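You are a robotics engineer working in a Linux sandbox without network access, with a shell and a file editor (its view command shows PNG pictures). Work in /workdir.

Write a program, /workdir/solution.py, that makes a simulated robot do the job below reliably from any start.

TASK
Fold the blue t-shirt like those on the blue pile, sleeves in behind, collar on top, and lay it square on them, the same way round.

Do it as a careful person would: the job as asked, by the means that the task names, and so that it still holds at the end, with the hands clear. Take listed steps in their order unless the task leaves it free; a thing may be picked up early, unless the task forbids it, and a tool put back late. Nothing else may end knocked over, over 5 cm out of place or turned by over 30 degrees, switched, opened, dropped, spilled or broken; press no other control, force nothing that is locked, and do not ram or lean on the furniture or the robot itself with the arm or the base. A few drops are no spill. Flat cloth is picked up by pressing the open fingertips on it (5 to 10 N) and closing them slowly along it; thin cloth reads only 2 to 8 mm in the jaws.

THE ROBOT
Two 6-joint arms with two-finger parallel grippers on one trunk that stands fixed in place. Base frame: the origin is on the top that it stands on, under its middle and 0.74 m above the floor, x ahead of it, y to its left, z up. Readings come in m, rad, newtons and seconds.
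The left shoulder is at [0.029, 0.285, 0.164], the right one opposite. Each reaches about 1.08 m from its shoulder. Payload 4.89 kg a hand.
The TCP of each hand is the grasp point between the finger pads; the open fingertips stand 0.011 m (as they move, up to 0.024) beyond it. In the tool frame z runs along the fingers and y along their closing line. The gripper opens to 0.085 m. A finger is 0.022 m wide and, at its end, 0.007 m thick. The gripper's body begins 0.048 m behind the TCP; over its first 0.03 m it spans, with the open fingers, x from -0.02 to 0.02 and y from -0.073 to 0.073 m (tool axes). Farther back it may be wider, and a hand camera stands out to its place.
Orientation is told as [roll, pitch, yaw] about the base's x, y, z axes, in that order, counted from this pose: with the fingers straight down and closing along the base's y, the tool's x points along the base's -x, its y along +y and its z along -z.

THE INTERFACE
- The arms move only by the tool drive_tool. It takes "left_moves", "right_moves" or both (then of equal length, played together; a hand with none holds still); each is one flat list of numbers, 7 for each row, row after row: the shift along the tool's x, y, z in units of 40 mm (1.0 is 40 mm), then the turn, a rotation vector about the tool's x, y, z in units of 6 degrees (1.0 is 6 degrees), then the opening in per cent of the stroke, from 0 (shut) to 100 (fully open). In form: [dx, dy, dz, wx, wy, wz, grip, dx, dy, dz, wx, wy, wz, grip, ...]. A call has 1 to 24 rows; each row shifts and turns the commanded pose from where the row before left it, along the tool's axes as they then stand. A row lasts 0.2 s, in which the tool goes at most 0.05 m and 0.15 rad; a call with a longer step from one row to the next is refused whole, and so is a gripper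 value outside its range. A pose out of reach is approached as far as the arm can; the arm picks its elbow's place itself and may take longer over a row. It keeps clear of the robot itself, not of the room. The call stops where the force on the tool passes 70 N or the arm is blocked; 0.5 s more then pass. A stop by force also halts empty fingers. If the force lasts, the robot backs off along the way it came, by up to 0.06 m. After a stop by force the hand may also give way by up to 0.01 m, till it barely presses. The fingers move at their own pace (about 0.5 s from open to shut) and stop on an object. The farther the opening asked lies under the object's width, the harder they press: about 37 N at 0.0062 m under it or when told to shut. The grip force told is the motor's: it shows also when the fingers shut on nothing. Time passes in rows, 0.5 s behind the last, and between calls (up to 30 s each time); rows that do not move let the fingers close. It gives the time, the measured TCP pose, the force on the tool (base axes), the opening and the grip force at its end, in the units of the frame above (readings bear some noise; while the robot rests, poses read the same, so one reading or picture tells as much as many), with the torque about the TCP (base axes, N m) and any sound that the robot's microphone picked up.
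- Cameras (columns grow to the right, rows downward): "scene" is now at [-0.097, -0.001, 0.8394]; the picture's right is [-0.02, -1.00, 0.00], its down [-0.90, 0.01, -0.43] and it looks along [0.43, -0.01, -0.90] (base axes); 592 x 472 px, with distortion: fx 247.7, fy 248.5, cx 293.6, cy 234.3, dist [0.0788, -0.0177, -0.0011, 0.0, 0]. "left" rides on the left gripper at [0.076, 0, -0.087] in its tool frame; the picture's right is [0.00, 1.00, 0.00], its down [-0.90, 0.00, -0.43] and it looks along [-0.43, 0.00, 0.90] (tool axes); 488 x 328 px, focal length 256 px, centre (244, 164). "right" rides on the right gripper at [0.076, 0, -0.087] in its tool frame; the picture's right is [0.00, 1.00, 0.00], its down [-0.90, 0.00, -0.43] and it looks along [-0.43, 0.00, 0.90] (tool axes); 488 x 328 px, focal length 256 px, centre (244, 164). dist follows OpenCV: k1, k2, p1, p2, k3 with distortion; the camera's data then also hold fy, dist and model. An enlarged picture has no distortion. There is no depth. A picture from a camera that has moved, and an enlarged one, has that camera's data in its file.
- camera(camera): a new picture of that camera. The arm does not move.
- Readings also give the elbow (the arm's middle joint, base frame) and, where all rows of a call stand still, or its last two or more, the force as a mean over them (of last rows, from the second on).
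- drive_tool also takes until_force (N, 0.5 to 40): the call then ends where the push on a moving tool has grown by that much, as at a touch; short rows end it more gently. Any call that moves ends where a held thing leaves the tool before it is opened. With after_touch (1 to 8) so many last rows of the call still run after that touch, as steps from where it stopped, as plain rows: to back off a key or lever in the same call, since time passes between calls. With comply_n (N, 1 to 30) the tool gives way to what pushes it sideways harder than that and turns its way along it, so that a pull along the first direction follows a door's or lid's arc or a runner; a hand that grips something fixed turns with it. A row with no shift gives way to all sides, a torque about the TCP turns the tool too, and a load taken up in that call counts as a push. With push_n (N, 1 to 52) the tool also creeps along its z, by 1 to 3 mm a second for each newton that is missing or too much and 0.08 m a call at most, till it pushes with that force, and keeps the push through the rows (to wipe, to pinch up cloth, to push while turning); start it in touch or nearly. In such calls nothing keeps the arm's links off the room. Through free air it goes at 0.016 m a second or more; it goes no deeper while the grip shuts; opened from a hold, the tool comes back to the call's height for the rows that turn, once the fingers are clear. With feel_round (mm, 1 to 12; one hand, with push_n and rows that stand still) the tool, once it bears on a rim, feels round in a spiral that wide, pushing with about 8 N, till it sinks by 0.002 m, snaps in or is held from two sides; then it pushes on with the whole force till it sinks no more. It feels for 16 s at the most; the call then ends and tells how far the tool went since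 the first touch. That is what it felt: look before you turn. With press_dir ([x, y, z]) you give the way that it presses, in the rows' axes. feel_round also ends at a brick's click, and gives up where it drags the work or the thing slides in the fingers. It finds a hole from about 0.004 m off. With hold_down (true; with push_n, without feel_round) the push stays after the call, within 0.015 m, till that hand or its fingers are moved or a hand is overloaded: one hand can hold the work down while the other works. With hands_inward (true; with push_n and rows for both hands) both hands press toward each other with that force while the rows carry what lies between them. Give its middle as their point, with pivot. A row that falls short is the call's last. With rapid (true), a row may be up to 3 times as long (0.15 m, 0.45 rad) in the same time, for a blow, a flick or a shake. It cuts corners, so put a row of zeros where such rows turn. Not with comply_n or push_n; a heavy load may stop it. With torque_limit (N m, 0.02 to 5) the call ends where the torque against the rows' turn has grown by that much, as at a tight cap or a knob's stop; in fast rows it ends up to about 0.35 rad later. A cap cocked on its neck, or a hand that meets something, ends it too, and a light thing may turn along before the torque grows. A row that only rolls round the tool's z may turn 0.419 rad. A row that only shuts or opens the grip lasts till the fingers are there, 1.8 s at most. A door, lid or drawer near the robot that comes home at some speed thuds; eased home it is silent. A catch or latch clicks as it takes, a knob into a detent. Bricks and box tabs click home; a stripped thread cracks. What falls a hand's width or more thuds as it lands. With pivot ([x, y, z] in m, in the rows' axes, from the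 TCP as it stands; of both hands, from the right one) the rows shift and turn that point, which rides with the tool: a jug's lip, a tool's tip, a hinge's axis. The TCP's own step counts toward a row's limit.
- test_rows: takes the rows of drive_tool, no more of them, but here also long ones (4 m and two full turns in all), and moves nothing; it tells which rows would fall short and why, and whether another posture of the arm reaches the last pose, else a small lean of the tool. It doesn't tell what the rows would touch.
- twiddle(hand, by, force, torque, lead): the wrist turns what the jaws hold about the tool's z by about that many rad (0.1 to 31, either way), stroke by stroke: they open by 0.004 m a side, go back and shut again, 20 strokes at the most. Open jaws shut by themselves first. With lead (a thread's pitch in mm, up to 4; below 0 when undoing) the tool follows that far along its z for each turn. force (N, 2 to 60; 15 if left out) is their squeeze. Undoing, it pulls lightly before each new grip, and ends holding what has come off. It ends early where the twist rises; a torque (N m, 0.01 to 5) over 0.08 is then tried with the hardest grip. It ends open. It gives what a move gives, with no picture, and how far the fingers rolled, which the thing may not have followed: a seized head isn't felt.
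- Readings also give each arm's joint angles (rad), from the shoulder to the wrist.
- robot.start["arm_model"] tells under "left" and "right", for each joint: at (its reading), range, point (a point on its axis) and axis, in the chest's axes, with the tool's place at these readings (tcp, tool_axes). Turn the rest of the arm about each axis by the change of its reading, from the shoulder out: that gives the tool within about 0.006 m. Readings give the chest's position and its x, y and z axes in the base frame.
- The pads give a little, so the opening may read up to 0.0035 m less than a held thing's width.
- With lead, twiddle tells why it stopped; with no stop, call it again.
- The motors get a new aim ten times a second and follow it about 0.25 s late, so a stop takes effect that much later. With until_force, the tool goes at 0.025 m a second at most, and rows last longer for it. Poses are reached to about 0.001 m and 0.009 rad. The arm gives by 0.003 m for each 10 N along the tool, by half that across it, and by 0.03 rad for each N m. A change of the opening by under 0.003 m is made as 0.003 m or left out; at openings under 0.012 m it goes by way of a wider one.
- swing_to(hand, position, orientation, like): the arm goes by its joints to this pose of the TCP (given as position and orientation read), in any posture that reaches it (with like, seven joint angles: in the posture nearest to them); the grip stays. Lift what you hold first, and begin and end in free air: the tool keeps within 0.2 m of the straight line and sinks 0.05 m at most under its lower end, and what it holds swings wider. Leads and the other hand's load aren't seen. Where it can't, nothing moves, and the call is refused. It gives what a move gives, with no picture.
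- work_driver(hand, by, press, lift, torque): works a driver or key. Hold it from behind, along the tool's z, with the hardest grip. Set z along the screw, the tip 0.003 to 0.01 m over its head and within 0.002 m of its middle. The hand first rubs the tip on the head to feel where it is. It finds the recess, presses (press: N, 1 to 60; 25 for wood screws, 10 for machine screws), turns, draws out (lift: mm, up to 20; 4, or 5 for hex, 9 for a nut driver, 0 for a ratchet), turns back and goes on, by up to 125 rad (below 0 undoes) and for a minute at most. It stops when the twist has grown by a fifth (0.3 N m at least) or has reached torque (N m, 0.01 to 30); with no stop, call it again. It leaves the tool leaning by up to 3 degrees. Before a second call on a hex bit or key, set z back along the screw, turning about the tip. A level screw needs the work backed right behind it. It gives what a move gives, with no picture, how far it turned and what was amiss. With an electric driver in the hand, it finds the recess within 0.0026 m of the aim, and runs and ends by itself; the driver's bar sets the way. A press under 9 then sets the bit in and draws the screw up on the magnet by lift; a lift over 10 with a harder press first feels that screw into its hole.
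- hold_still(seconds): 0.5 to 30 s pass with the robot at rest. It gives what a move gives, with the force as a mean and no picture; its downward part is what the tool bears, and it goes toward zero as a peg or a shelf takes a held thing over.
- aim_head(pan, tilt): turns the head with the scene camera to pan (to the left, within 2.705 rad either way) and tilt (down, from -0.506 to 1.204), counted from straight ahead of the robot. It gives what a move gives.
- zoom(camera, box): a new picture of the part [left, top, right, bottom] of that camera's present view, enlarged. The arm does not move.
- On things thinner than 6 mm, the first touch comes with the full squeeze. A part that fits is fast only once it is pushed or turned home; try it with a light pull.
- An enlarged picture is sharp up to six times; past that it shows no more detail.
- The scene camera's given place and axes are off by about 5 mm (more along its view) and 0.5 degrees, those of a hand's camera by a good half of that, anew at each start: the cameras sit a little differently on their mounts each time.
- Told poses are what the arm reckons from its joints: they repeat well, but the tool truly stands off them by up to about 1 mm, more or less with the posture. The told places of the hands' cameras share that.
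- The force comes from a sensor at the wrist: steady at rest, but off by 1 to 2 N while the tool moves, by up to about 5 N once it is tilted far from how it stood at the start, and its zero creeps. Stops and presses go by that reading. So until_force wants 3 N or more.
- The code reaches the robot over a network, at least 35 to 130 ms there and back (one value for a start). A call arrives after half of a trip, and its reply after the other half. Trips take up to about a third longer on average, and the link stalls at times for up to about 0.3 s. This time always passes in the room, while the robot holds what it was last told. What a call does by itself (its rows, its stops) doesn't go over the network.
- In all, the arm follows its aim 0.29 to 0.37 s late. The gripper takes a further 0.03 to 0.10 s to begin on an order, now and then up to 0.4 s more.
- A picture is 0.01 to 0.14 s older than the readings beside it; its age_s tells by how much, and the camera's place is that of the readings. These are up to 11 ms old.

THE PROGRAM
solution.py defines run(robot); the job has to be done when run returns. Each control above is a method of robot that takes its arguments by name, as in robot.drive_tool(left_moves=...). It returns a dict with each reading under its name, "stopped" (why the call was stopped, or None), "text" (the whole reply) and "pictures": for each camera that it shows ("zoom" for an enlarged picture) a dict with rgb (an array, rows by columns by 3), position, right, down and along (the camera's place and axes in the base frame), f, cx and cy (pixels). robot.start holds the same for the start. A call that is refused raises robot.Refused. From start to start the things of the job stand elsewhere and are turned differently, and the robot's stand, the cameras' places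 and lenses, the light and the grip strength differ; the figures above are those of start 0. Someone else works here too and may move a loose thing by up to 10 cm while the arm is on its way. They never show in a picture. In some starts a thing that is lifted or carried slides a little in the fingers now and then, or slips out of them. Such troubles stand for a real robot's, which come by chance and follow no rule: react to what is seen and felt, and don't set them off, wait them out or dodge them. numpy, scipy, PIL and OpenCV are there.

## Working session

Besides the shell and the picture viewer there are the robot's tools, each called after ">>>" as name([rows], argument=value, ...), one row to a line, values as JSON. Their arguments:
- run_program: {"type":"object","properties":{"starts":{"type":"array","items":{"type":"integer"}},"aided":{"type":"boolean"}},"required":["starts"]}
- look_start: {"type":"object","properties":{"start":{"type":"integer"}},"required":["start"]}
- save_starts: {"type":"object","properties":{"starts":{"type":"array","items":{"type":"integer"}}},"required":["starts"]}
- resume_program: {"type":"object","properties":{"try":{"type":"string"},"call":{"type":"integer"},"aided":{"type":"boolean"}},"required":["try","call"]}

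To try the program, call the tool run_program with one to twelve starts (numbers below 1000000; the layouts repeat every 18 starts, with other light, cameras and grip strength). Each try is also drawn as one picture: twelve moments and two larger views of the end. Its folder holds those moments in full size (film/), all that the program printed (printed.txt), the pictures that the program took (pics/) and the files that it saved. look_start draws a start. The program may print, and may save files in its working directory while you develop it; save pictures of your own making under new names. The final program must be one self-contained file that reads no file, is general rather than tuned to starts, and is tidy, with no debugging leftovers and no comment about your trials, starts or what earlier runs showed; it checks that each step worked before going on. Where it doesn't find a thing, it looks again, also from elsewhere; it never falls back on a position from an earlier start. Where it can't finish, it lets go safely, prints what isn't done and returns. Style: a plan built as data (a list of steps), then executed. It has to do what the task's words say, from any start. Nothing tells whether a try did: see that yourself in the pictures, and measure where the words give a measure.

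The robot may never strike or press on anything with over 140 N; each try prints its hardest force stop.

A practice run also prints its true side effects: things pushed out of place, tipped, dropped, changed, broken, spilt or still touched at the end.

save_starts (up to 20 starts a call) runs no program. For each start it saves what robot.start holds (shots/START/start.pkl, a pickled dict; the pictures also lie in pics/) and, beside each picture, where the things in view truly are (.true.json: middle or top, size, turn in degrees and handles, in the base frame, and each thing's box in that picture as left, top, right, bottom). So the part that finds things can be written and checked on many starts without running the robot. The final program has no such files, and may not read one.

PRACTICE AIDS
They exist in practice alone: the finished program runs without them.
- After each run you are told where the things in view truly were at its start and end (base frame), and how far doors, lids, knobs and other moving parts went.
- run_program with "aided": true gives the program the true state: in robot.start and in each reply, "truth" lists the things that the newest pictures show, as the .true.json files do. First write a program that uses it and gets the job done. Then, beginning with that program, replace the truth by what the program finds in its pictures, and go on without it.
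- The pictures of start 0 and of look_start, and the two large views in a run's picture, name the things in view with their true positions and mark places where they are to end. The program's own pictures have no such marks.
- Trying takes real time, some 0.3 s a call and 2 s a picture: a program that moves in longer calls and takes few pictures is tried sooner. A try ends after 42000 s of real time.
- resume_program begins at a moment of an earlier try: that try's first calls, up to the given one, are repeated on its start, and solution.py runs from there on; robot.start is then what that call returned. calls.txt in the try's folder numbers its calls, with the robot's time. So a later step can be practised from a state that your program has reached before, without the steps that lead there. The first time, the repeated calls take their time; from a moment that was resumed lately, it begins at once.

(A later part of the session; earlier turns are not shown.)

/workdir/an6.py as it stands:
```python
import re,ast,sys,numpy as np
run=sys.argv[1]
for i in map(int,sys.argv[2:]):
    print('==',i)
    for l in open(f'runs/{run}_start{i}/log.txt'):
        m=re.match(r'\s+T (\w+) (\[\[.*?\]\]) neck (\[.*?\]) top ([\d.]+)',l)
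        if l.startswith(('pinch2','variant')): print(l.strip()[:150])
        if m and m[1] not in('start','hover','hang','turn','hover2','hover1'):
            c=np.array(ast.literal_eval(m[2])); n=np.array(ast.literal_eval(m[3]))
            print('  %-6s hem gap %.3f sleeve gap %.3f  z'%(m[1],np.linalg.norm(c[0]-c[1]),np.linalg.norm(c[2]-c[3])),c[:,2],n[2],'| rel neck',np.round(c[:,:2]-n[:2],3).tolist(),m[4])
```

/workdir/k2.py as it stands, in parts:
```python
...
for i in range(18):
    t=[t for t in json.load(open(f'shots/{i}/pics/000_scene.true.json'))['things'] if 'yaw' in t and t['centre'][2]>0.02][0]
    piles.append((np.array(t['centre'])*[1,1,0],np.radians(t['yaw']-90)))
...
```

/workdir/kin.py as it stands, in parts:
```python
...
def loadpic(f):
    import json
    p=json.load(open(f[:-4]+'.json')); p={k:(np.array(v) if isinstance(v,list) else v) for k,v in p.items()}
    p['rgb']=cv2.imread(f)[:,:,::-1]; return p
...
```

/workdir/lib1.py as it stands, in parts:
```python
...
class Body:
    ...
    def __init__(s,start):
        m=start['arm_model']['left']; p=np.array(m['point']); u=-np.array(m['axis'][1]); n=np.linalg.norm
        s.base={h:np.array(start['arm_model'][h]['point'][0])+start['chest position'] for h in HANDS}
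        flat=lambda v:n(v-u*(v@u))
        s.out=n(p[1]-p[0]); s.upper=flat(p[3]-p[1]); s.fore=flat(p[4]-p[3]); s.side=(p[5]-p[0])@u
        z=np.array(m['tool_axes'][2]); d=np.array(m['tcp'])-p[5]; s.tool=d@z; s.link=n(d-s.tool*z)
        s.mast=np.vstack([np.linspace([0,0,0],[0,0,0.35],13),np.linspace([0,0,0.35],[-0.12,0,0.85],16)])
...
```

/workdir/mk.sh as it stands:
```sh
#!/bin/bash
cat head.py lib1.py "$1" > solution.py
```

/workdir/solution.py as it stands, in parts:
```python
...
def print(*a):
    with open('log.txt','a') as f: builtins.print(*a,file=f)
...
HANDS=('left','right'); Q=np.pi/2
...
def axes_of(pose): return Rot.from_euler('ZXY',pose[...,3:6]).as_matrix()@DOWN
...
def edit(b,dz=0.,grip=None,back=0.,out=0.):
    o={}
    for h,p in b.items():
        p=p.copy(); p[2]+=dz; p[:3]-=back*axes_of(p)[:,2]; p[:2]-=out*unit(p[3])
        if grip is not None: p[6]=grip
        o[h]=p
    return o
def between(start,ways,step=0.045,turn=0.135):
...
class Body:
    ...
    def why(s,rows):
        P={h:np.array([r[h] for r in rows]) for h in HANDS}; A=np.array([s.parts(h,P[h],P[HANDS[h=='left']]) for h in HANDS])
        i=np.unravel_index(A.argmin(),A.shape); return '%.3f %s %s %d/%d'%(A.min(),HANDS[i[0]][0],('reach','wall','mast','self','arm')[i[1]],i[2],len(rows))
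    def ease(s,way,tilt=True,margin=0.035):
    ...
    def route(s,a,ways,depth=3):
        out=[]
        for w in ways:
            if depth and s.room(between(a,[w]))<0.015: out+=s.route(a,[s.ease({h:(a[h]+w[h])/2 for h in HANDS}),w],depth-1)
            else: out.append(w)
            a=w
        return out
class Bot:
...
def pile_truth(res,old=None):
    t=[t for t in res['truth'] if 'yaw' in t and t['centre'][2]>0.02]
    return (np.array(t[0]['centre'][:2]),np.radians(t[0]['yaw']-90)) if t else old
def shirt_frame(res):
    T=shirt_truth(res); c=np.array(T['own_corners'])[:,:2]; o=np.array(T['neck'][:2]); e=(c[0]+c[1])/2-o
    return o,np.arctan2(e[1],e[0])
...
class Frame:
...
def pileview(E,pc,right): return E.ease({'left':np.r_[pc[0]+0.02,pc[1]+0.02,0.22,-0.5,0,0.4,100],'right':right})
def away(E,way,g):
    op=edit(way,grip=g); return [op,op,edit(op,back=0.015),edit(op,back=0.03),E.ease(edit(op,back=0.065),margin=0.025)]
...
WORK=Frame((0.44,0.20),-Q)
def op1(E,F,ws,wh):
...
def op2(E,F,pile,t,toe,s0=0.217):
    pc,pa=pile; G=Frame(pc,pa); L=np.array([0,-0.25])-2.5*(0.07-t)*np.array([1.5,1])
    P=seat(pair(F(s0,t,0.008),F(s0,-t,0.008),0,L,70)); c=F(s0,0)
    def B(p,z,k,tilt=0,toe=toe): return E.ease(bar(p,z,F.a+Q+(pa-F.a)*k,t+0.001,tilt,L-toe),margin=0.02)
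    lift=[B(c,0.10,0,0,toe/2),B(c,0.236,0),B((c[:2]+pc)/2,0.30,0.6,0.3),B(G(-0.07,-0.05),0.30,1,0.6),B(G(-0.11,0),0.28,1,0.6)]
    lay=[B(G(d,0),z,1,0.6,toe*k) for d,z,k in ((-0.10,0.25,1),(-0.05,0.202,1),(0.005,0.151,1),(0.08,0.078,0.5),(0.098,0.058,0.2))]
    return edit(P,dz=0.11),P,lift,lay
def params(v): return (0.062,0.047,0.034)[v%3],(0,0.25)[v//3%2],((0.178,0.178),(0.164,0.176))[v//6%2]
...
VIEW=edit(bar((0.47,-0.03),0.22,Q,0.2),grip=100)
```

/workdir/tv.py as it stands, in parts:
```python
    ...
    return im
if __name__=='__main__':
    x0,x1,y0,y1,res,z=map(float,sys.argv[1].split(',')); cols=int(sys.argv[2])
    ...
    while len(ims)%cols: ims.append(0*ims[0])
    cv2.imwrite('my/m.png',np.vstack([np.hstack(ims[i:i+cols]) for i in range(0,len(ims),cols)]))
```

```bash
cd /workdir && cat > chk.py <<'E'
import json,pickle,numpy as np,sys
src=open('solution.py').read().split('\n',3)[3]; exec(src)
for i in range(18):
    d=pickle.load(open(f'shots/{i}/start.pkl','rb')); res={'truth':json.load(open(f'shots/{i}/pics/000_scene.true.json'))['things']}
    class R: start=d
    b=Bot(R); E=b.body; t,toe,w=params(i)
    pile=pile_truth(res); rel=lambda w:away(E,w,35)
    hover,P,lift,lay,back=op1(E,Frame(*shirt_frame(res)),*w); segs=[[hover,edit(P,dz=.03),P],lift+lay+back+rel(back[-1])+[VIEW,pileview(E,pile[0],VIEW['right']),VIEW]]
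    hover,P,lift,lay=op2(E,WORK,pile,t,toe); segs+=[[hover,P],lift,lay,rel(lay[-1])+[E.ease(edit(lay[-1],back=0.09,dz=0.04)),pileview(E,pile[0],np.r_[0.42,0.05,0.13,Q,0,-0.5,100])]]
    cur=b.at; out=[]
    for ways in segs:
        rows=between(cur,E.route(cur,ways)); out.append(E.why(rows)[:12].replace('0.0','').ljust(9)); cur=ways[-1]
        for r0,r1 in zip(rows,rows[1:]):
            for h in HANDS:
                if Rot.from_matrix(axes_of(r0[h]).T@axes_of(r1[h])).magnitude()>0.147: print('TURN')
    print('%2d'%i,t,toe,'|'.join(out),*[np.round(x,2).tolist() for x in(P['left'][3:6],P['right'][3:6],lay[0]['left'][4:6],lay[0]['right'][4:6],lay[-1]['left'][4:6],lay[-1]['right'][4:6])])
    if len(sys.argv)>1 and i==int(sys.argv[1]):
        cur=b.at
        for ways in segs:
            print('--')
            for w in ways: print(np.round(w['left'][:6],2).tolist(),np.round(w['right'][:6],2).tolist(),'at',E.why([w]),'path',E.why(between(cur,E.route(cur,[w])))); cur=w
E
python chk.py 7
```

```text
 0 0.062 0 34 l mast|26 l wall|35 l arm |36 l arm |87 l arm |49 r reac [-3.14, -0.0, -0.03] [0.0, 0.0, -0.27] [-0.6, -0.03] [0.6, -0.27] [-0.6, -0.03] [0.6, -0.27]
 1 0.047 0 16 l wall|22 l wall|32 l arm |25 r reac|20 r reac|25 r reac [-3.14, -0.0, -0.09] [0.0, 0.0, -0.31] [-0.6, -0.09] [0.6, -0.31] [-0.6, -0.09] [0.3, -0.51]
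 2 0.034 0 30 l mast|42 l mast|30 l arm |30 l arm |26 r reac|21 r reac [-3.14, -0.0, -0.14] [0.0, 0.0, -0.34] [-0.6, -0.14] [0.6, -0.34] [-0.6, -0.14] [0.4, -0.44]
 3 0.062 0.25 34 l arm |45 r wall|35 l arm |24 l arm |24 l arm |88 l wall [-3.14, -0.0, -0.03] [0.0, 0.0, -0.27] [-0.6, -0.28] [0.6, -0.52] [-0.6, -0.08] [0.6, -0.32]
 4 0.047 0.25 34 l mast|43 l mast|32 l arm |51 l arm |20 r reac|12 r reac [-3.14, -0.0, -0.09] [0.0, 0.0, -0.31] [-0.6, -0.34] [0.6, -0.56] [-0.6, -0.14] [0.5, -0.46]
 5 0.034 0.25 41 l wall|24 l wall|29 l arm |49 l arm |52 l arm |52 l arm  [-3.14, -0.0, -0.14] [0.0, 0.0, -0.34] [-0.6, -0.38] [0.6, -0.59] [-0.6, -0.18] [0.6, -0.39]
 6 0.062 0 40 l wall|25 l wall|35 l arm |36 l arm |85 r reac|44 r reac [-3.14, -0.0, -0.03] [0.0, 0.0, -0.27] [-0.6, -0.03] [0.6, -0.27] [-0.6, -0.03] [0.6, -0.27]
 7 0.047 0 39 l mast|47 r wall|32 l arm |26 r reac|22 r reac|20 r reac [-3.14, -0.0, -0.09] [0.0, 0.0, -0.31] [-0.6, -0.09] [0.6, -0.31] [-0.6, -0.09] [0.4, -0.51]
--
[0.19, 0.04, 0.15, 0.02, 0.0, 0.1] [0.53, 0.04, 0.15, 3.16, 0.0, 0.0] at 0.066 l wall 0/1 path 0.066 l wall 23/24
[0.13, 0.05, 0.04, 0.02, 0.0, 0.1] [0.53, 0.06, 0.03, 3.16, 0.0, 0.0] at 0.039 l mast 0/1 path 0.039 l mast 2/3
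[0.13, 0.05, 0.01, 0.02, 0.0, 0.1] [0.53, 0.06, 0.0, 3.16, 0.0, 0.0] at 0.039 l mast 0/1 path 0.039 l mast 0/1
--
[0.16, 0.05, 0.07, 0.02, 0.0, 0.1] [0.56, 0.05, 0.07, 3.16, 0.0, 0.0] at 0.056 l mast 0/1 path 0.047 l mast 0/2
[0.21, 0.07, 0.18, -0.24, 0.0, 0.1] [0.61, -0.02, 0.18, 2.9, 0.0, 0.0] at 0.051 l wall 0/1 path 0.051 l wall 3/4
[0.3, 0.12, 0.28, -0.62, 0.0, 0.1] [0.62, -0.12, 0.28, 2.52, 0.0, 0.0] at 0.056 l wall 0/1 path 0.048 l wall 0/4
[0.39, 0.15, 0.34, -1.02, 0.0, 0.1] [0.61, -0.19, 0.34, 2.13, 0.0, 0.0] at 0.114 l wall 0/1 path 0.072 l wall 0/3
[0.56, 0.18, 0.37, -1.57, 0.0, 0.1] [0.56, -0.22, 0.37, 1.57, 0.0, 0.0] at 0.178 l reach 0/1 path 0.140 l wall 0/5
[0.55, 0.18, 0.34, -1.57, 0.0, 0.1] [0.55, -0.22, 0.34, 1.57, 0.0, 0.0] at 0.179 r mast 0/1 path 0.179 r mast 0/1
[0.42, 0.18, 0.22, -1.57, 0.0, 0.1] [0.42, -0.22, 0.24, 1.57, 0.0, 0.0] at 0.103 r wall 0/1 path 0.103 r wall 3/4
[0.33, 0.18, 0.17, -1.59, 0.0, 0.1] [0.32, -0.22, 0.18, 1.55, 0.1, 0.0] at 0.047 r wall 0/1 path 0.047 r wall 2/3
[0.39, 0.18, 0.16, -1.58, -0.15, 0.1] [0.39, -0.22, 0.17, 1.56, 0.15, 0.0] at 0.133 r wall 0/1 path 0.090 r wall 0/2
[0.44, 0.18, 0.09, -1.57, -0.35, 0.1] [0.44, -0.22, 0.1, 1.57, 0.35, 0.0] at 0.179 r mast 0/1 path 0.179 r wall 0/3
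[0.5, 0.18, 0.03, -1.56, -0.5, 0.1] [0.51, -0.22, 0.03, 1.58, 0.5, 0.0] at 0.180 r mast 0/1 path 0.180 r mast 0/3
[0.52, 0.18, 0.02, -1.56, -0.5, 0.1] [0.52, -0.22, 0.02, 1.59, 0.5, 0.0] at 0.180 r mast 0/1 path 0.180 r mast 0/1
[0.52, 0.18, 0.02, -1.56, -0.5, 0.1] [0.52, -0.22, 0.02, 1.59, 0.5, 0.0] at 0.180 r mast 0/1 path 0.180 r mast 0/1
[0.52, 0.18, 0.02, -1.56, -0.5, 0.1] [0.52, -0.22, 0.02, 1.59, 0.5, 0.0] at 0.180 r mast 0/1 path 0.180 r mast 0/1
[0.53, 0.18, 0.03, -1.56, -0.5, 0.1] [0.53, -0.22, 0.03, 1.59, 0.5, 0.0] at 0.180 r mast 0/1 path 0.180 r mast 0/1
[0.53, 0.18, 0.04, -1.56, -0.5, 0.1] [0.54, -0.22, 0.04, 1.59, 0.5, 0.0] at 0.180 r mast 0/1 path 0.180 r mast 0/1
[0.55, 0.18, 0.07, -1.56, -0.5, 0.1] [0.56, -0.22, 0.07, 1.59, 0.5, 0.0] at 0.180 r mast 0/1 path 0.180 r mast 0/1
[0.47, 0.17, 0.22, -1.57, -0.0, 0.0] [0.47, -0.23, 0.22, 1.57, 0.0, 0.0] at 0.160 r wall 0/1 path 0.160 r wall 4/5
[0.39, 0.42, 0.22, -0.5, 0.0, 0.4] [0.47, -0.23, 0.22, 1.57, 0.0, 0.0] at 0.155 l wall 0/1 path 0.144 l wall 3/9
[0.47, 0.17, 0.22, -1.57, -0.0, 0.0] [0.47, -0.23, 0.22, 1.57, 0.0, 0.0] at 0.160 r wall 0/1 path 0.144 l wall 4/9
--
[0.49, -0.02, 0.12, -3.14, -0.0, -0.09] [0.39, -0.02, 0.12, 0.0, 0.0, -0.31] at 0.032 l arm 0/1 path 0.032 l arm 11/12
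[0.49, -0.02, 0.01, -3.14, -0.0, -0.09] [0.39, -0.02, 0.01, 0.0, 0.0, -0.31] at 0.032 l arm 0/1 path 0.032 l arm 0/3
--
[0.49, -0.02, 0.1, -3.14, 0.0, -0.09] [0.39, -0.02, 0.1, 0.0, 0.0, -0.31] at 0.034 l arm 0/1 path 0.033 l arm 0/3
[0.49, -0.02, 0.24, -3.14, 0.0, -0.09] [0.39, -0.02, 0.24, 0.0, 0.0, -0.31] at 0.034 l arm 0/1 path 0.034 l arm 1/4
[0.43, 0.24, 0.3, -1.99, -0.3, -0.09] [0.39, 0.15, 0.3, 1.15, 0.3, -0.31] at 0.070 l arm 0/1 path 0.040 l arm 0/9
[0.31, 0.38, 0.3, -1.22, -0.6, -0.09] [0.34, 0.29, 0.3, 1.92, 0.6, -0.31] at 0.026 r reach 0/1 path 0.026 r reach 6/7
[0.25, 0.41, 0.28, -1.22, -0.6, -0.09] [0.28, 0.32, 0.28, 1.92, 0.6, -0.31] at 0.038 r reach 0/1 path 0.033 r reach 0/2
--
[0.26, 0.41, 0.25, -1.22, -0.6, -0.09] [0.29, 0.32, 0.25, 1.92, 0.6, -0.31] at 0.044 r reach 0/1 path 0.044 r reach 0/1
[0.31, 0.43, 0.2, -1.22, -0.6, -0.09] [0.34, 0.34, 0.2, 1.92, 0.6, -0.31] at 0.026 r reach 0/1 path 0.026 r reach 1/2
[0.36, 0.45, 0.15, -1.22, -0.6, -0.09] [0.39, 0.36, 0.15, 1.92, 0.6, -0.41] at 0.022 r reach 0/1 path 0.022 r reach 1/2
[0.43, 0.48, 0.08, -1.22, -0.6, -0.09] [0.46, 0.39, 0.08, 1.92, 0.4, -0.51] at 0.037 r reach 0/1 path 0.028 r reach 0/3
[0.45, 0.48, 0.06, -1.22, -0.6, -0.09] [0.48, 0.39, 0.06, 1.92, 0.4, -0.51] at 0.025 r reach 0/1 path 0.025 r reach 0/1
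--
[0.45, 0.48, 0.06, -1.22, -0.6, -0.09] [0.48, 0.39, 0.06, 1.92, 0.4, -0.51] at 0.025 r reach 0/1 path 0.025 r reach 0/1
[0.45, 0.48, 0.06, -1.22, -0.6, -0.09] [0.48, 0.39, 0.06, 1.92, 0.4, -0.51] at 0.025 r reach 0/1 path 0.025 r reach 0/1
[0.45, 0.49, 0.07, -1.22, -0.6, -0.09] [0.49, 0.39, 0.07, 1.92, 0.4, -0.51] at 0.023 r reach 0/1 path 0.023 r reach 0/1
[0.46, 0.49, 0.08, -1.22, -0.6, -0.09] [0.49, 0.38, 0.08, 1.92, 0.4, -0.51] at 0.020 r reach 0/1 path 0.020 r reach 0/1
[0.48, 0.5, 0.11, -1.22, -0.6, -0.09] [0.51, 0.37, 0.11, 1.92, 0.3, -0.51] at 0.032 r reach 0/1 path 0.032 r reach 0/1
[0.49, 0.51, 0.17, -1.22, -0.6, -0.09] [0.52, 0.36, 0.17, 1.92, 0.3, -0.61] at 0.035 r reach 0/1 path 0.034 r reach 0/2
[0.39, 0.42, 0.22, -0.5, 0.0, 0.4] [0.42, 0.05, 0.13, 1.57, 0.0, -0.5] at 0.154 r wall 0/1 path 0.079 r reach 0/9
 8 0.034 0 28 l mast|41 l mast|29 l arm |30 l arm |51 l arm |35 r reac [-3.14, -0.0, -0.14] [0.0, 0.0, -0.34] [-0.6, -0.14] [0.6, -0.34] [-0.6, -0.14] [0.6, -0.34]
 9 0.062 0.25 28 l mast|37 l mast|35 l arm |55 l arm |78 r reac|37 r reac [-3.14, -0.0, -0.03] [0.0, 0.0, -0.27] [-0.6, -0.28] [0.6, -0.52] [-0.6, -0.08] [0.6, -0.32]
10 0.047 0.25 35 l mast|43 l mast|32 l arm |20 r arm |18 r arm |77 l arm  [-3.14, -0.0, -0.09] [0.0, 0.0, -0.31] [-0.6, -0.34] [0.8, -0.46] [-0.6, -0.14] [0.6, -0.36]
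11 0.034 0.25 29 l mast|40 l mast|30 l arm |49 l arm |50 r reac|36 r reac [-3.14, -0.0, -0.14] [0.0, 0.0, -0.34] [-0.6, -0.38] [0.6, -0.59] [-0.6, -0.18] [0.6, -0.39]
12 0.062 0 42 l wall|24 l wall|35 l arm |36 l arm |87 l arm |77 r reac [-3.14, -0.0, -0.03] [0.0, 0.0, -0.27] [-0.6, -0.03] [0.6, -0.27] [-0.6, -0.03] [0.6, -0.27]
13 0.047 0 42 l wall|24 l wall|32 l arm |32 r reac|22 r reac|26 r reac [-3.14, -0.0, -0.09] [0.0, 0.0, -0.31] [-0.6, -0.09] [0.6, -0.31] [-0.6, -0.09] [0.3, -0.51]
14 0.034 0 27 l mast|40 l mast|29 l arm |30 l arm |51 l arm |51 l arm  [-3.14, -0.0, -0.14] [0.0, 0.0, -0.34] [-0.6, -0.14] [0.6, -0.34] [-0.6, -0.14] [0.6, -0.34]
15 0.062 0.25 27 l mast|34 l mast|36 l arm |55 l arm |26 r reac|18 r reac [-3.14, -0.0, -0.03] [0.0, 0.0, -0.27] [-0.6, -0.28] [0.6, -0.52] [-0.6, -0.08] [0.4, -0.42]
16 0.047 0.25 31 l mast|27 l wall|32 l arm |38 r arm |42 r arm |77 l arm  [-3.14, -0.0, -0.09] [0.0, 0.0, -0.31] [-0.6, -0.34] [0.6, -0.56] [-0.6, -0.14] [0.6, -0.36]
17 0.034 0.25 33 l mast|45 r wall|29 l arm |47 l arm |22 r reac|14 r reac [-3.14, -0.0, -0.14] [0.0, 0.0, -0.34] [-0.6, -0.38] [0.6, -0.59] [-0.6, -0.18] [0.5, -0.39]
```

>>> run_program(starts=[0,1,2,3,4,5,6,7,8,9,10,11], aided=true)

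```text
start 0: the program ran to its end; ended at 59 s after 32 calls; force stops 0; side effects: none; picture: runs/009_start0/film.png
truly, at the start (base frame, m): blue t-shirt middle [0.303, -0.078, 0.002], its own corners (two of the hem, then the upper outer ends) [[0.505, -0.279, 0.002], [0.558, 0.049, 0.002], [0.23, 0.189, 0.003], [0.149, -0.309, 0.003]], the middle of its top edge [0.103, -0.046, 0.002], 100% lying open; folded blue t-shirt middle [0.402, 0.343, 0.031], turned 85.0 degrees; folded blue t-shirt middle [0.392, 0.345, 0.01], turned 82.0 degrees
truly, at the end (base frame, m): blue t-shirt middle [0.417, 0.339, 0.055], its own corners (two of the hem, then the upper outer ends) [[0.315, 0.305, 0.05], [0.337, 0.39, 0.065], [0.373, 0.309, 0.056], [0.352, 0.374, 0.049]], the middle of its top edge [0.309, 0.351, 0.043], 29% lying open; folded blue t-shirt middle [0.402, 0.343, 0.031], turned 85.0 degrees; folded blue t-shirt middle [0.392, 0.345, 0.01], turned 82.0 degrees

start 1: the program ran to its end; ended at 61 s after 32 calls; force stops 0; side effects: none; picture: runs/009_start1/film.png
truly, at the start (base frame, m): blue t-shirt middle [0.309, 0.045, 0.002], its own corners (two of the hem, then the upper outer ends) [[0.54, -0.122, 0.002], [0.54, 0.211, 0.002], [0.194, 0.297, 0.003], [0.194, -0.207, 0.003]], the middle of its top edge [0.106, 0.045, 0.002], 100% lying open; folded blue t-shirt middle [0.316, 0.467, 0.031], turned 109.0 degrees; folded blue t-shirt middle [0.307, 0.457, 0.01], turned 107.0 degrees
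truly, at the end (base frame, m): blue t-shirt middle [0.331, 0.468, 0.055], its own corners (two of the hem, then the upper outer ends) [[0.249, 0.403, 0.047], [0.236, 0.459, 0.06], [0.295, 0.427, 0.058], [0.26, 0.483, 0.062]], the middle of its top edge [0.225, 0.436, 0.048], 28% lying open; folded blue t-shirt middle [0.316, 0.467, 0.031], turned 109.0 degrees; folded blue t-shirt middle [0.307, 0.457, 0.01], turned 107.0 degrees

start 2: the program ran to its end; ended at 60 s after 32 calls; force stops 0; side effects: none; picture: runs/009_start2/film.png
truly, at the start (base frame, m): blue t-shirt middle [0.306, -0.064, 0.002], its own corners (two of the hem, then the upper outer ends) [[0.536, -0.232, 0.002], [0.539, 0.101, 0.002], [0.193, 0.189, 0.003], [0.19, -0.315, 0.003]], the middle of its top edge [0.103, -0.063, 0.002], 100% lying open; folded blue t-shirt middle [0.394, 0.398, 0.031], turned 103.0 degrees; folded blue t-shirt middle [0.383, 0.385, 0.01], turned 100.0 degrees
truly, at the end (base frame, m): blue t-shirt middle [0.412, 0.401, 0.055], its own corners (two of the hem, then the upper outer ends) [[0.324, 0.338, 0.045], [0.314, 0.407, 0.053], [0.379, 0.355, 0.057], [0.349, 0.435, 0.06]], the middle of its top edge [0.308, 0.382, 0.045], 28% lying open; folded blue t-shirt middle [0.394, 0.398, 0.031], turned 103.0 degrees; folded blue t-shirt middle [0.383, 0.385, 0.01], turned 100.0 degrees

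start 3: the program ran to its end; ended at 58 s after 33 calls; force stops 0; side effects: none; picture: runs/009_start3/film.png
truly, at the start (base frame, m): blue t-shirt middle [0.287, -0.054, 0.002], its own corners (two of the hem, then the upper outer ends) [[0.538, -0.19, 0.002], [0.495, 0.141, 0.002], [0.141, 0.182, 0.003], [0.205, -0.319, 0.003]], the middle of its top edge [0.086, -0.08, 0.002], 100% lying open; folded blue t-shirt middle [0.305, 0.371, 0.031], turned 86.0 degrees; folded blue t-shirt middle [0.296, 0.372, 0.01], turned 83.0 degrees
truly, at the end (base frame, m): blue t-shirt middle [0.276, 0.372, 0.062], its own corners (two of the hem, then the upper outer ends) [[0.245, 0.332, 0.043], [0.229, 0.423, 0.045], [0.23, 0.343, 0.067], [0.236, 0.388, 0.044]], the middle of its top edge [0.205, 0.364, 0.043], 25% lying open; folded blue t-shirt middle [0.305, 0.371, 0.031], turned 86.0 degrees; folded blue t-shirt middle [0.296, 0.372, 0.01], turned 83.0 degrees

start 4: the program ran to its end; ended at 66 s after 32 calls; force stops 0; side effects: none; picture: runs/009_start4/film.png
truly, at the start (base frame, m): blue t-shirt middle [0.303, -0.055, 0.002], its own corners (two of the hem, then the upper outer ends) [[0.523, -0.235, 0.002], [0.544, 0.097, 0.002], [0.204, 0.204, 0.003], [0.172, -0.299, 0.003]], the middle of its top edge [0.1, -0.042, 0.002], 100% lying open; folded blue t-shirt middle [0.38, 0.39, 0.031], turned 106.0 degrees; folded blue t-shirt middle [0.37, 0.378, 0.01], turned 103.0 degrees
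truly, at the end (base frame, m): blue t-shirt middle [0.397, 0.396, 0.057], its own corners (two of the hem, then the upper outer ends) [[0.319, 0.364, 0.049], [0.314, 0.386, 0.061], [0.383, 0.332, 0.067], [0.355, 0.384, 0.062]], the middle of its top edge [0.304, 0.365, 0.043], 26% lying open; folded blue t-shirt middle [0.38, 0.39, 0.031], turned 106.0 degrees; folded blue t-shirt middle [0.37, 0.378, 0.01], turned 103.0 degrees

start 5: the program ran to its end; ended at 58 s after 32 calls; force stops 0; side effects: none; picture: runs/009_start5/film.png
truly, at the start (base frame, m): blue t-shirt middle [0.309, -0.005, 0.002], its own corners (two of the hem, then the upper outer ends) [[0.54, -0.172, 0.002], [0.54, 0.161, 0.002], [0.194, 0.247, 0.003], [0.194, -0.257, 0.003]], the middle of its top edge [0.106, -0.005, 0.002], 100% lying open; folded blue t-shirt middle [0.396, 0.384, 0.031], turned 84.0 degrees; folded blue t-shirt middle [0.386, 0.386, 0.01], turned 81.0 degrees
truly, at the end (base frame, m): blue t-shirt middle [0.412, 0.384, 0.058], its own corners (two of the hem, then the upper outer ends) [[0.323, 0.378, 0.048], [0.341, 0.418, 0.05], [0.373, 0.34, 0.062], [0.362, 0.41, 0.059]], the middle of its top edge [0.31, 0.398, 0.043], 26% lying open; folded blue t-shirt middle [0.396, 0.384, 0.031], turned 84.0 degrees; folded blue t-shirt middle [0.386, 0.386, 0.01], turned 81.0 degrees

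start 6: the program ran to its end; ended at 56 s after 32 calls; force stops 0; side effects: none; picture: runs/009_start6/film.png
truly, at the start (base frame, m): blue t-shirt middle [0.309, -0.005, 0.002], its own corners (two of the hem, then the upper outer ends) [[0.54, -0.172, 0.002], [0.54, 0.161, 0.002], [0.194, 0.247, 0.003], [0.194, -0.257, 0.003]], the middle of its top edge [0.106, -0.005, 0.002], 100% lying open; folded blue t-shirt middle [0.377, 0.37, 0.031], turned 86.0 degrees; folded blue t-shirt middle [0.367, 0.371, 0.01], turned 83.0 degrees
truly, at the end (base frame, m): blue t-shirt middle [0.392, 0.37, 0.055], its own corners (two of the hem, then the upper outer ends) [[0.286, 0.333, 0.049], [0.315, 0.418, 0.055], [0.345, 0.325, 0.069], [0.346, 0.393, 0.046]], the middle of its top edge [0.281, 0.375, 0.044], 28% lying open; folded blue t-shirt middle [0.377, 0.37, 0.031], turned 86.0 degrees; folded blue t-shirt middle [0.367, 0.371, 0.01], turned 83.0 degrees

start 7: the program ran to its end; ended at 55 s after 32 calls; force stops 0; side effects: none; picture: runs/009_start7/film.png
truly, at the start (base frame, m): blue t-shirt middle [0.314, -0.03, 0.002], its own corners (two of the hem, then the upper outer ends) [[0.546, -0.196, 0.002], [0.545, 0.137, 0.002], [0.199, 0.222, 0.003], [0.2, -0.283, 0.003]], the middle of its top edge [0.111, -0.03, 0.002], 100% lying open; folded blue t-shirt middle [0.371, 0.404, 0.031], turned 110.0 degrees; folded blue t-shirt middle [0.363, 0.395, 0.01], turned 108.0 degrees
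truly, at the end (base frame, m): blue t-shirt middle [0.385, 0.411, 0.055], its own corners (two of the hem, then the upper outer ends) [[0.311, 0.347, 0.044], [0.286, 0.406, 0.055], [0.365, 0.351, 0.064], [0.334, 0.391, 0.047]], the middle of its top edge [0.278, 0.379, 0.045], 27% lying open; folded blue t-shirt middle [0.371, 0.404, 0.031], turned 110.0 degrees; folded blue t-shirt middle [0.363, 0.395, 0.01], turned 108.0 degrees

start 8: the program ran to its end; ended at 65 s after 32 calls; force stops 0; side effects: none; picture: runs/009_start8/film.png
truly, at the start (base frame, m): blue t-shirt middle [0.287, -0.079, 0.002], its own corners (two of the hem, then the upper outer ends) [[0.53, -0.229, 0.002], [0.506, 0.103, 0.002], [0.155, 0.164, 0.003], [0.191, -0.339, 0.003]], the middle of its top edge [0.085, -0.094, 0.002], 100% lying open; folded blue t-shirt middle [0.347, 0.382, 0.031], turned 93.0 degrees; folded blue t-shirt middle [0.335, 0.376, 0.01], turned 91.0 degrees
truly, at the end (base frame, m): blue t-shirt middle [0.361, 0.385, 0.056], its own corners (two of the hem, then the upper outer ends) [[0.257, 0.335, 0.049], [0.272, 0.404, 0.053], [0.326, 0.331, 0.062], [0.304, 0.414, 0.061]], the middle of its top edge [0.256, 0.376, 0.05], 26% lying open; folded blue t-shirt middle [0.347, 0.382, 0.031], turned 93.0 degrees; folded blue t-shirt middle [0.335, 0.376, 0.01], turned 91.0 degrees

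start 9: the program ran to its end; ended at 60 s after 32 calls; force stops 0; side effects: none; picture: runs/009_start9/film.png
truly, at the start (base frame, m): blue t-shirt middle [0.283, -0.041, 0.002], its own corners (two of the hem, then the upper outer ends) [[0.514, -0.208, 0.002], [0.515, 0.125, 0.002], [0.169, 0.211, 0.003], [0.168, -0.293, 0.003]], the middle of its top edge [0.08, -0.041, 0.002], 100% lying open; folded blue t-shirt middle [0.405, 0.357, 0.031], turned 88.0 degrees; folded blue t-shirt middle [0.395, 0.356, 0.01], turned 86.0 degrees
truly, at the end (base frame, m): blue t-shirt middle [0.425, 0.359, 0.056], its own corners (two of the hem, then the upper outer ends) [[0.332, 0.331, 0.052], [0.341, 0.412, 0.052], [0.376, 0.313, 0.062], [0.38, 0.358, 0.048]], the middle of its top edge [0.312, 0.365, 0.043], 28% lying open; folded blue t-shirt middle [0.405, 0.357, 0.031], turned 88.0 degrees; folded blue t-shirt middle [0.395, 0.356, 0.01], turned 86.0 degrees

start 10: the program ran to its end; ended at 60 s after 32 calls; force stops 0; side effects: none; picture: runs/009_start10/film.png
truly, at the start (base frame, m): blue t-shirt middle [0.279, -0.022, 0.002], its own corners (two of the hem, then the upper outer ends) [[0.521, -0.174, 0.002], [0.499, 0.159, 0.002], [0.148, 0.222, 0.003], [0.181, -0.282, 0.003]], the middle of its top edge [0.076, -0.035, 0.002], 100% lying open; folded blue t-shirt middle [0.299, 0.445, 0.031], turned 81.0 degrees; folded blue t-shirt middle [0.289, 0.448, 0.01], turned 78.0 degrees
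truly, at the end (base frame, m): blue t-shirt middle [0.316, 0.443, 0.059], its own corners (two of the hem, then the upper outer ends) [[0.224, 0.436, 0.046], [0.231, 0.472, 0.051], [0.273, 0.39, 0.073], [0.266, 0.45, 0.06]], the middle of its top edge [0.211, 0.457, 0.044], 26% lying open; folded blue t-shirt middle [0.299, 0.445, 0.031], turned 81.0 degrees; folded blue t-shirt middle [0.289, 0.448, 0.01], turned 78.0 degrees

start 11: the program ran to its end; ended at 59 s after 32 calls; force stops 0; side effects: none; picture: runs/009_start11/film.png
truly, at the start (base frame, m): blue t-shirt middle [0.281, -0.04, 0.002], its own corners (two of the hem, then the upper outer ends) [[0.52, -0.195, 0.002], [0.504, 0.137, 0.002], [0.154, 0.206, 0.003], [0.179, -0.298, 0.003]], the middle of its top edge [0.078, -0.05, 0.002], 100% lying open; folded blue t-shirt middle [0.406, 0.405, 0.031], turned 86.0 degrees; folded blue t-shirt middle [0.396, 0.406, 0.01], turned 83.0 degrees
truly, at the end (base frame, m): blue t-shirt middle [0.422, 0.404, 0.058], its own corners (two of the hem, then the upper outer ends) [[0.325, 0.406, 0.046], [0.347, 0.414, 0.05], [0.37, 0.343, 0.065], [0.389, 0.435, 0.061]], the middle of its top edge [0.321, 0.409, 0.045], 24% lying open; folded blue t-shirt middle [0.406, 0.405, 0.031], turned 86.0 degrees; folded blue t-shirt middle [0.396, 0.406, 0.01], turned 83.0 degrees
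```

```bash
cd /workdir && cat > ev.py <<'E'
"""end views in the pile's frame: python ev.py run cam starts..."""
import sys,re,ast,glob,json
from kin import *
def view(pic,pc,pa,z,res=0.0007,hl=0.165,hw=0.165):
    a=np.arange(hl,-hl,-res); b=np.arange(hw,-hw,-res); A,B=np.meshgrid(a,b,indexing='ij')
    P=np.stack([pc[0]+A*np.cos(pa)-B*np.sin(pa),pc[1]+A*np.sin(pa)+B*np.cos(pa),0*A+z],-1)-pic['position']
    d=P@pic['along']; u=pic['f']*(P@pic['right'])/d+pic['cx']; v=pic['f']*(P@pic['down'])/d+pic['cy']
    return cv2.remap(pic['rgb'],u.astype('f4'),v.astype('f4'),cv2.INTER_CUBIC)
if __name__=='__main__':
    run,cam=sys.argv[1:3]; ims=[]; res=0.0007
    for i in map(int,sys.argv[3:]):
        T=[t for t in json.load(open(f'shots/{i%18}/pics/000_scene.true.json'))['things'] if 'yaw' in t and t['centre'][2]>0.02][0]
        pic=loadpic(sorted(glob.glob(f'runs/{run}_start{i}/pics/*_{cam}.png'))[-1])
        im=np.ascontiguousarray(view(pic,T['centre'],np.radians(T['yaw']-90),0.06)); c=0.165/res
        for g,col in((0,(0,255,255)),(0.025,(0,0,255))):
            for x in np.arange(-0.1145-g,0.1145+g,0.004):
                for s in(-1,1): im[int(c+x/res),int(c+s*(0.0945+g)/res)]=col
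            for y in np.arange(-0.0945-g,0.0945+g,0.004):
                for s in(-1,1): im[int(c+s*(0.1145+g)/res),int(c+y/res)]=col
        try: tag=[l for l in open(f'runs/{run}_start{i}/log.txt') if l.startswith('variant')][0][8:-1]
        except Exception: tag=''
        cv2.putText(im,f'{i} {tag}',(4,460),0,0.55,(0,0,0),3); cv2.putText(im,f'{i} {tag}',(4,460),0,0.55,(255,255,255)); ims.append(im)
    while len(ims)%4: ims.append(0*ims[0])
    cv2.imwrite('my/m.png',np.vstack([np.hstack(ims[i:i+4]) for i in range(0,len(ims),4)]))
E
grep -n "def loadpic" -A8 kin.py; python ev.py 009 left 0 1 2 3 4 5 6 7 8 9 10 11; python an6.py 009 0 1 2 3 4 5 6 7 8 9 10 11 | cut -c1-200; grep -l -E "EXTRA|STOPPED" runs/009*/log.txt
```

```text
29:def loadpic(f):
30-    import json
31-    p=json.load(open(f[:-4]+'.json')); p={k:(np.array(v) if isinstance(v,list) else v) for k,v in p.items()}
32-    p['rgb']=cv2.imread(f)[:,:,::-1]; return p
33-def caps(h,q):
34-    P,R,pts,ax=fk(h,q); u=(pts[1]-pts[0]); u/=np.linalg.norm(u); z=R[:,2]; x=R[:,0]; y=R[:,1]
35-    e=pts[3]+u*0.131; w3=pts[6]-0.1*z
36-    return [('base',pts[0]*[1,1,0],pts[0],0.07),('sh',pts[0],pts[1]+0.02*u,0.062),('up',pts[1],e,0.055),('el',e+0.02*u,pts[3],0.062),
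37-            ('fore',pts[3],pts[4],0.045),('w1',pts[4]-0.02*u,pts[5],0.042),('w2',pts[5]-0.2*(w3-pts[5]),w3,0.042),('w3',w3-0.025*z,P-0.11*z,0.042),
== 0
variant (0.062, 0, (0.178, 0.178))
  strip  hem gap 0.048 sleeve gap 0.127  z [0.002 0.001 0.006 0.001] 0.002 | rel neck [[-0.017, -0.428], [0.031, -0.43], [-0.055, -0.092], [0.072, -0.089]] 0.021
pinch2 t=44.7 (2020) | [0.512, -0.022, 0.002] F[0, -1, 8] g7.3 | [0.39, -0.023, 0.004] F[1, 0, 8] g6.5
  carry  hem gap 0.089 sleeve gap 0.079  z [0.104 0.104 0.177 0.151] 0.104 | rel neck [[-0.006, -0.059], [0.046, 0.013], [-0.024, -0.041], [0.031, 0.01]] 0.322
  end    hem gap 0.089 sleeve gap 0.069  z [0.05  0.065 0.056 0.049] 0.043 | rel neck [[0.006, -0.046], [0.028, 0.039], [0.064, -0.042], [0.043, 0.023]] 0.076
== 1
variant (0.047, 0, (0.178, 0.178))
  strip  hem gap 0.043 sleeve gap 0.127  z [0.002 0.001 0.006 0.001] 0.002 | rel neck [[-0.013, -0.428], [0.03, -0.431], [-0.055, -0.091], [0.072, -0.088]] 0.021
pinch2 t=44.2 (1576) | [0.496, -0.02, 0.002] F[1, -1, 7] g7.7 | [0.406, -0.023, 0.005] F[1, 1, 9] g7.7
  carry  hem gap 0.052 sleeve gap 0.070  z [0.106 0.106 0.172 0.154] 0.106 | rel neck [[0.001, -0.047], [0.038, -0.011], [-0.01, -0.036], [0.034, 0.016]] 0.322
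  end    hem gap 0.059 sleeve gap 0.066  z [0.047 0.06  0.058 0.062] 0.048 | rel neck [[0.024, -0.033], [0.011, 0.023], [0.07, -0.009], [0.035, 0.047]] 0.074
== 2
variant (0.034, 0, (0.178, 0.178))
  strip  hem gap 0.047 sleeve gap 0.127  z [0.002 0.001 0.007 0.001] 0.002 | rel neck [[-0.016, -0.429], [0.031, -0.432], [-0.056, -0.091], [0.071, -0.09]] 0.021
pinch2 t=44.4 (1609) | [0.483, -0.019, 0.003] F[1, 0, 7] g7.5 | [0.418, -0.019, 0.005] F[0, 1, 9] g7.5
  carry  hem gap 0.063 sleeve gap 0.089  z [0.1   0.105 0.18  0.164] 0.108 | rel neck [[-0.003, -0.05], [0.025, 0.006], [-0.019, -0.04], [0.03, 0.033]] 0.321
  end    hem gap 0.070 sleeve gap 0.085  z [0.045 0.053 0.057 0.06 ] 0.045 | rel neck [[0.016, -0.044], [0.006, 0.025], [0.071, -0.027], [0.041, 0.053]] 0.077
== 3
variant (0.062, 0.25, (0.178, 0.178))
  strip  hem gap 0.043 sleeve gap 0.135  z [0.002 0.002 0.01  0.001] 0.002 | rel neck [[-0.004, -0.427], [0.039, -0.431], [-0.058, -0.093], [0.077, -0.088]] 0.024
pinch2 t=43.8 (1574) | [0.515, -0.018, 0.002] F[1, -1, 8] g6.8 | [0.394, -0.021, 0.004] F[1, -2, 7] g8.1
  carry  hem gap 0.070 sleeve gap 0.080  z [0.105 0.103 0.171 0.142] 0.1 | rel neck [[0.018, -0.047], [0.063, 0.007], [-0.021, -0.044], [0.046, -0.011]] 0.323
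  end    hem gap 0.092 sleeve gap 0.051  z [0.043 0.045 0.067 0.044] 0.043 | rel neck [[0.04, -0.032], [0.024, 0.059], [0.025, -0.021], [0.031, 0.024]] 0.105
== 4
variant (0.047, 0.25, (0.178, 0.178))
  strip  hem gap 0.050 sleeve gap 0.137  z [0.002 0.002 0.009 0.001] 0.002 | rel neck [[-0.018, -0.429], [0.032, -0.431], [-0.062, -0.09], [0.074, -0.1]] 0.021
pinch2 t=49.9 (2088) | [0.496, -0.023, 0.002] F[0, 1, 8] g7.2 | [0.405, -0.023, 0.004] F[1, 1, 9] g6.8
  carry  hem gap 0.034 sleeve gap 0.074  z [0.108 0.108 0.195 0.164] 0.112 | rel neck [[0.043, -0.02], [0.048, 0.014], [-0.039, -0.015], [0.028, -0.006]] 0.324
  end    hem gap 0.026 sleeve gap 0.059  z [0.049 0.061 0.067 0.062] 0.043 | rel neck [[0.015, -0.001], [0.01, 0.021], [0.079, -0.033], [0.051, 0.019]] 0.084
== 5
variant (0.034, 0.25, (0.178, 0.178))
  strip  hem gap 0.040 sleeve gap 0.128  z [0.002 0.002 0.012 0.001] 0.002 | rel neck [[-0.009, -0.427], [0.031, -0.431], [-0.054, -0.09], [0.073, -0.086]] 0.022
pinch2 t=43.0 (1666) | [0.485, -0.02, 0.003] F[0, -1, 9] g6.9 | [0.421, -0.021, 0.005] F[0, -2, 9] g8.0
  carry  hem gap 0.033 sleeve gap 0.084  z [0.11  0.101 0.184 0.151] 0.108 | rel neck [[0.018, -0.013], [0.047, -0.001], [-0.039, -0.022], [0.036, -0.005]] 0.323
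  end    hem gap 0.044 sleeve gap 0.071  z [0.048 0.05  0.062 0.059] 0.043 | rel neck [[0.013, -0.02], [0.031, 0.02], [0.063, -0.058], [0.052, 0.012]] 0.081
== 6
variant (0.062, 0, (0.164, 0.176))
  strip  hem gap 0.038 sleeve gap 0.150  z [0.002 0.002 0.007 0.001] 0.002 | rel neck [[-0.002, -0.432], [0.036, -0.431], [-0.06, -0.094], [0.09, -0.091]] 0.02
pinch2 t=40.7 (1922) | [0.509, -0.019, 0.002] F[0, 0, 9] g7.2 | [0.388, -0.022, 0.003] F[1, 1, 10] g6.8
  carry  hem gap 0.076 sleeve gap 0.084  z [0.098 0.101 0.178 0.161] 0.105 | rel neck [[0.003, -0.054], [0.056, 0.001], [-0.024, -0.05], [0.049, -0.012]] 0.321
  end    hem gap 0.090 sleeve gap 0.072  z [0.049 0.055 0.069 0.046] 0.044 | rel neck [[0.005, -0.042], [0.034, 0.043], [0.064, -0.05], [0.065, 0.018]] 0.075
== 7
variant (0.047, 0, (0.164, 0.176))
  strip  hem gap 0.048 sleeve gap 0.139  z [0.002 0.002 0.007 0.001] 0.002 | rel neck [[-0.011, -0.431], [0.037, -0.43], [-0.058, -0.093], [0.081, -0.096]] 0.025
pinch2 t=38.7 (1356) | [0.492, -0.02, 0.002] F[1, -1, 7] g7.0 | [0.403, -0.023, 0.004] F[2, 0, 9] g5.9
  carry  hem gap 0.062 sleeve gap 0.081  z [0.101 0.104 0.186 0.151] 0.105 | rel neck [[0.028, -0.05], [0.032, 0.012], [-0.026, -0.054], [0.038, -0.019]] 0.324
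  end    hem gap 0.065 sleeve gap 0.053  z [0.044 0.055 0.064 0.047] 0.045 | rel neck [[0.033, -0.032], [0.008, 0.027], [0.087, -0.028], [0.056, 0.012]] 0.082
== 8
variant (0.034, 0, (0.164, 0.176))
  strip  hem gap 0.051 sleeve gap 0.156  z [0.002 0.001 0.008 0.001] 0.002 | rel neck [[-0.008, -0.434], [0.043, -0.432], [-0.058, -0.095], [0.098, -0.101]] 0.021
pinch2 t=47.6 (2295) | [0.479, -0.018, 0.004] F[1, 1, 7] g7.5 | [0.414, -0.019, 0.005] F[1, -1, 9] g8.5
  carry  hem gap 0.066 sleeve gap 0.097  z [0.094 0.107 0.183 0.153] 0.104 | rel neck [[0.001, -0.046], [0.054, -0.009], [-0.032, -0.046], [0.042, 0.009]] 0.32
  end    hem gap 0.071 sleeve gap 0.086  z [0.049 0.053 0.062 0.061] 0.05 | rel neck [[0.001, -0.041], [0.016, 0.028], [0.07, -0.045], [0.048, 0.038]] 0.081
== 9
variant (0.062, 0.25, (0.164, 0.176))
  strip  hem gap 0.044 sleeve gap 0.156  z [0.002 0.002 0.012 0.001] 0.002 | rel neck [[-0.009, -0.433], [0.035, -0.43], [-0.06, -0.093], [0.094, -0.115]] 0.022
pinch2 t=44.1 (1826) | [0.509, -0.022, 0.002] F[1, 1, 9] g7.5 | [0.388, -0.025, 0.004] F[1, -1, 8] g6.9
  carry  hem gap 0.057 sleeve gap 0.077  z [0.104 0.102 0.187 0.161] 0.106 | rel neck [[0.018, -0.037], [0.046, 0.013], [-0.038, -0.032], [0.032, -0.013]] 0.322
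  end    hem gap 0.081 sleeve gap 0.047  z [0.052 0.052 0.062 0.048] 0.043 | rel neck [[0.02, -0.034], [0.029, 0.047], [0.064, -0.052], [0.068, -0.007]] 0.077
== 10
variant (0.047, 0.25, (0.164, 0.176))
  strip  hem gap 0.044 sleeve gap 0.147  z [0.002 0.002 0.009 0.001] 0.002 | rel neck [[-0.007, -0.43], [0.037, -0.431], [-0.061, -0.093], [0.086, -0.097]] 0.023
pinch2 t=44.2 (2014) | [0.492, -0.023, 0.003] F[0, -2, 8] g7.2 | [0.402, -0.027, 0.005] F[-1, 1, 8] g7.2
  carry  hem gap 0.038 sleeve gap 0.088  z [0.104 0.099 0.196 0.165] 0.108 | rel neck [[0.023, -0.037], [0.045, -0.006], [-0.051, -0.03], [0.03, -0.017]] 0.322
  end    hem gap 0.037 sleeve gap 0.062  z [0.046 0.051 0.073 0.06 ] 0.044 | rel neck [[0.013, -0.021], [0.02, 0.015], [0.062, -0.067], [0.055, -0.007]] 0.083
== 11
variant (0.034, 0.25, (0.164, 0.176))
  strip  hem gap 0.057 sleeve gap 0.152  z [0.002 0.002 0.005 0.001] 0.002 | rel neck [[-0.021, -0.434], [0.036, -0.427], [-0.062, -0.085], [0.089, -0.101]] 0.025
pinch2 t=44.3 (1661) | [0.479, -0.022, 0.004] F[0, 0, 7] g5.9 | [0.415, -0.022, 0.005] F[-1, 1, 9] g6.3
  carry  hem gap 0.021 sleeve gap 0.091  z [0.1   0.11  0.18  0.167] 0.108 | rel neck [[0.035, -0.007], [0.053, -0.012], [-0.043, -0.01], [0.043, 0.018]] 0.32
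  end    hem gap 0.024 sleeve gap 0.094  z [0.046 0.05  0.065 0.061] 0.045 | rel neck [[0.004, -0.003], [0.026, 0.005], [0.049, -0.066], [0.068, 0.026]] 0.082
runs/009_start3/log.txt
```

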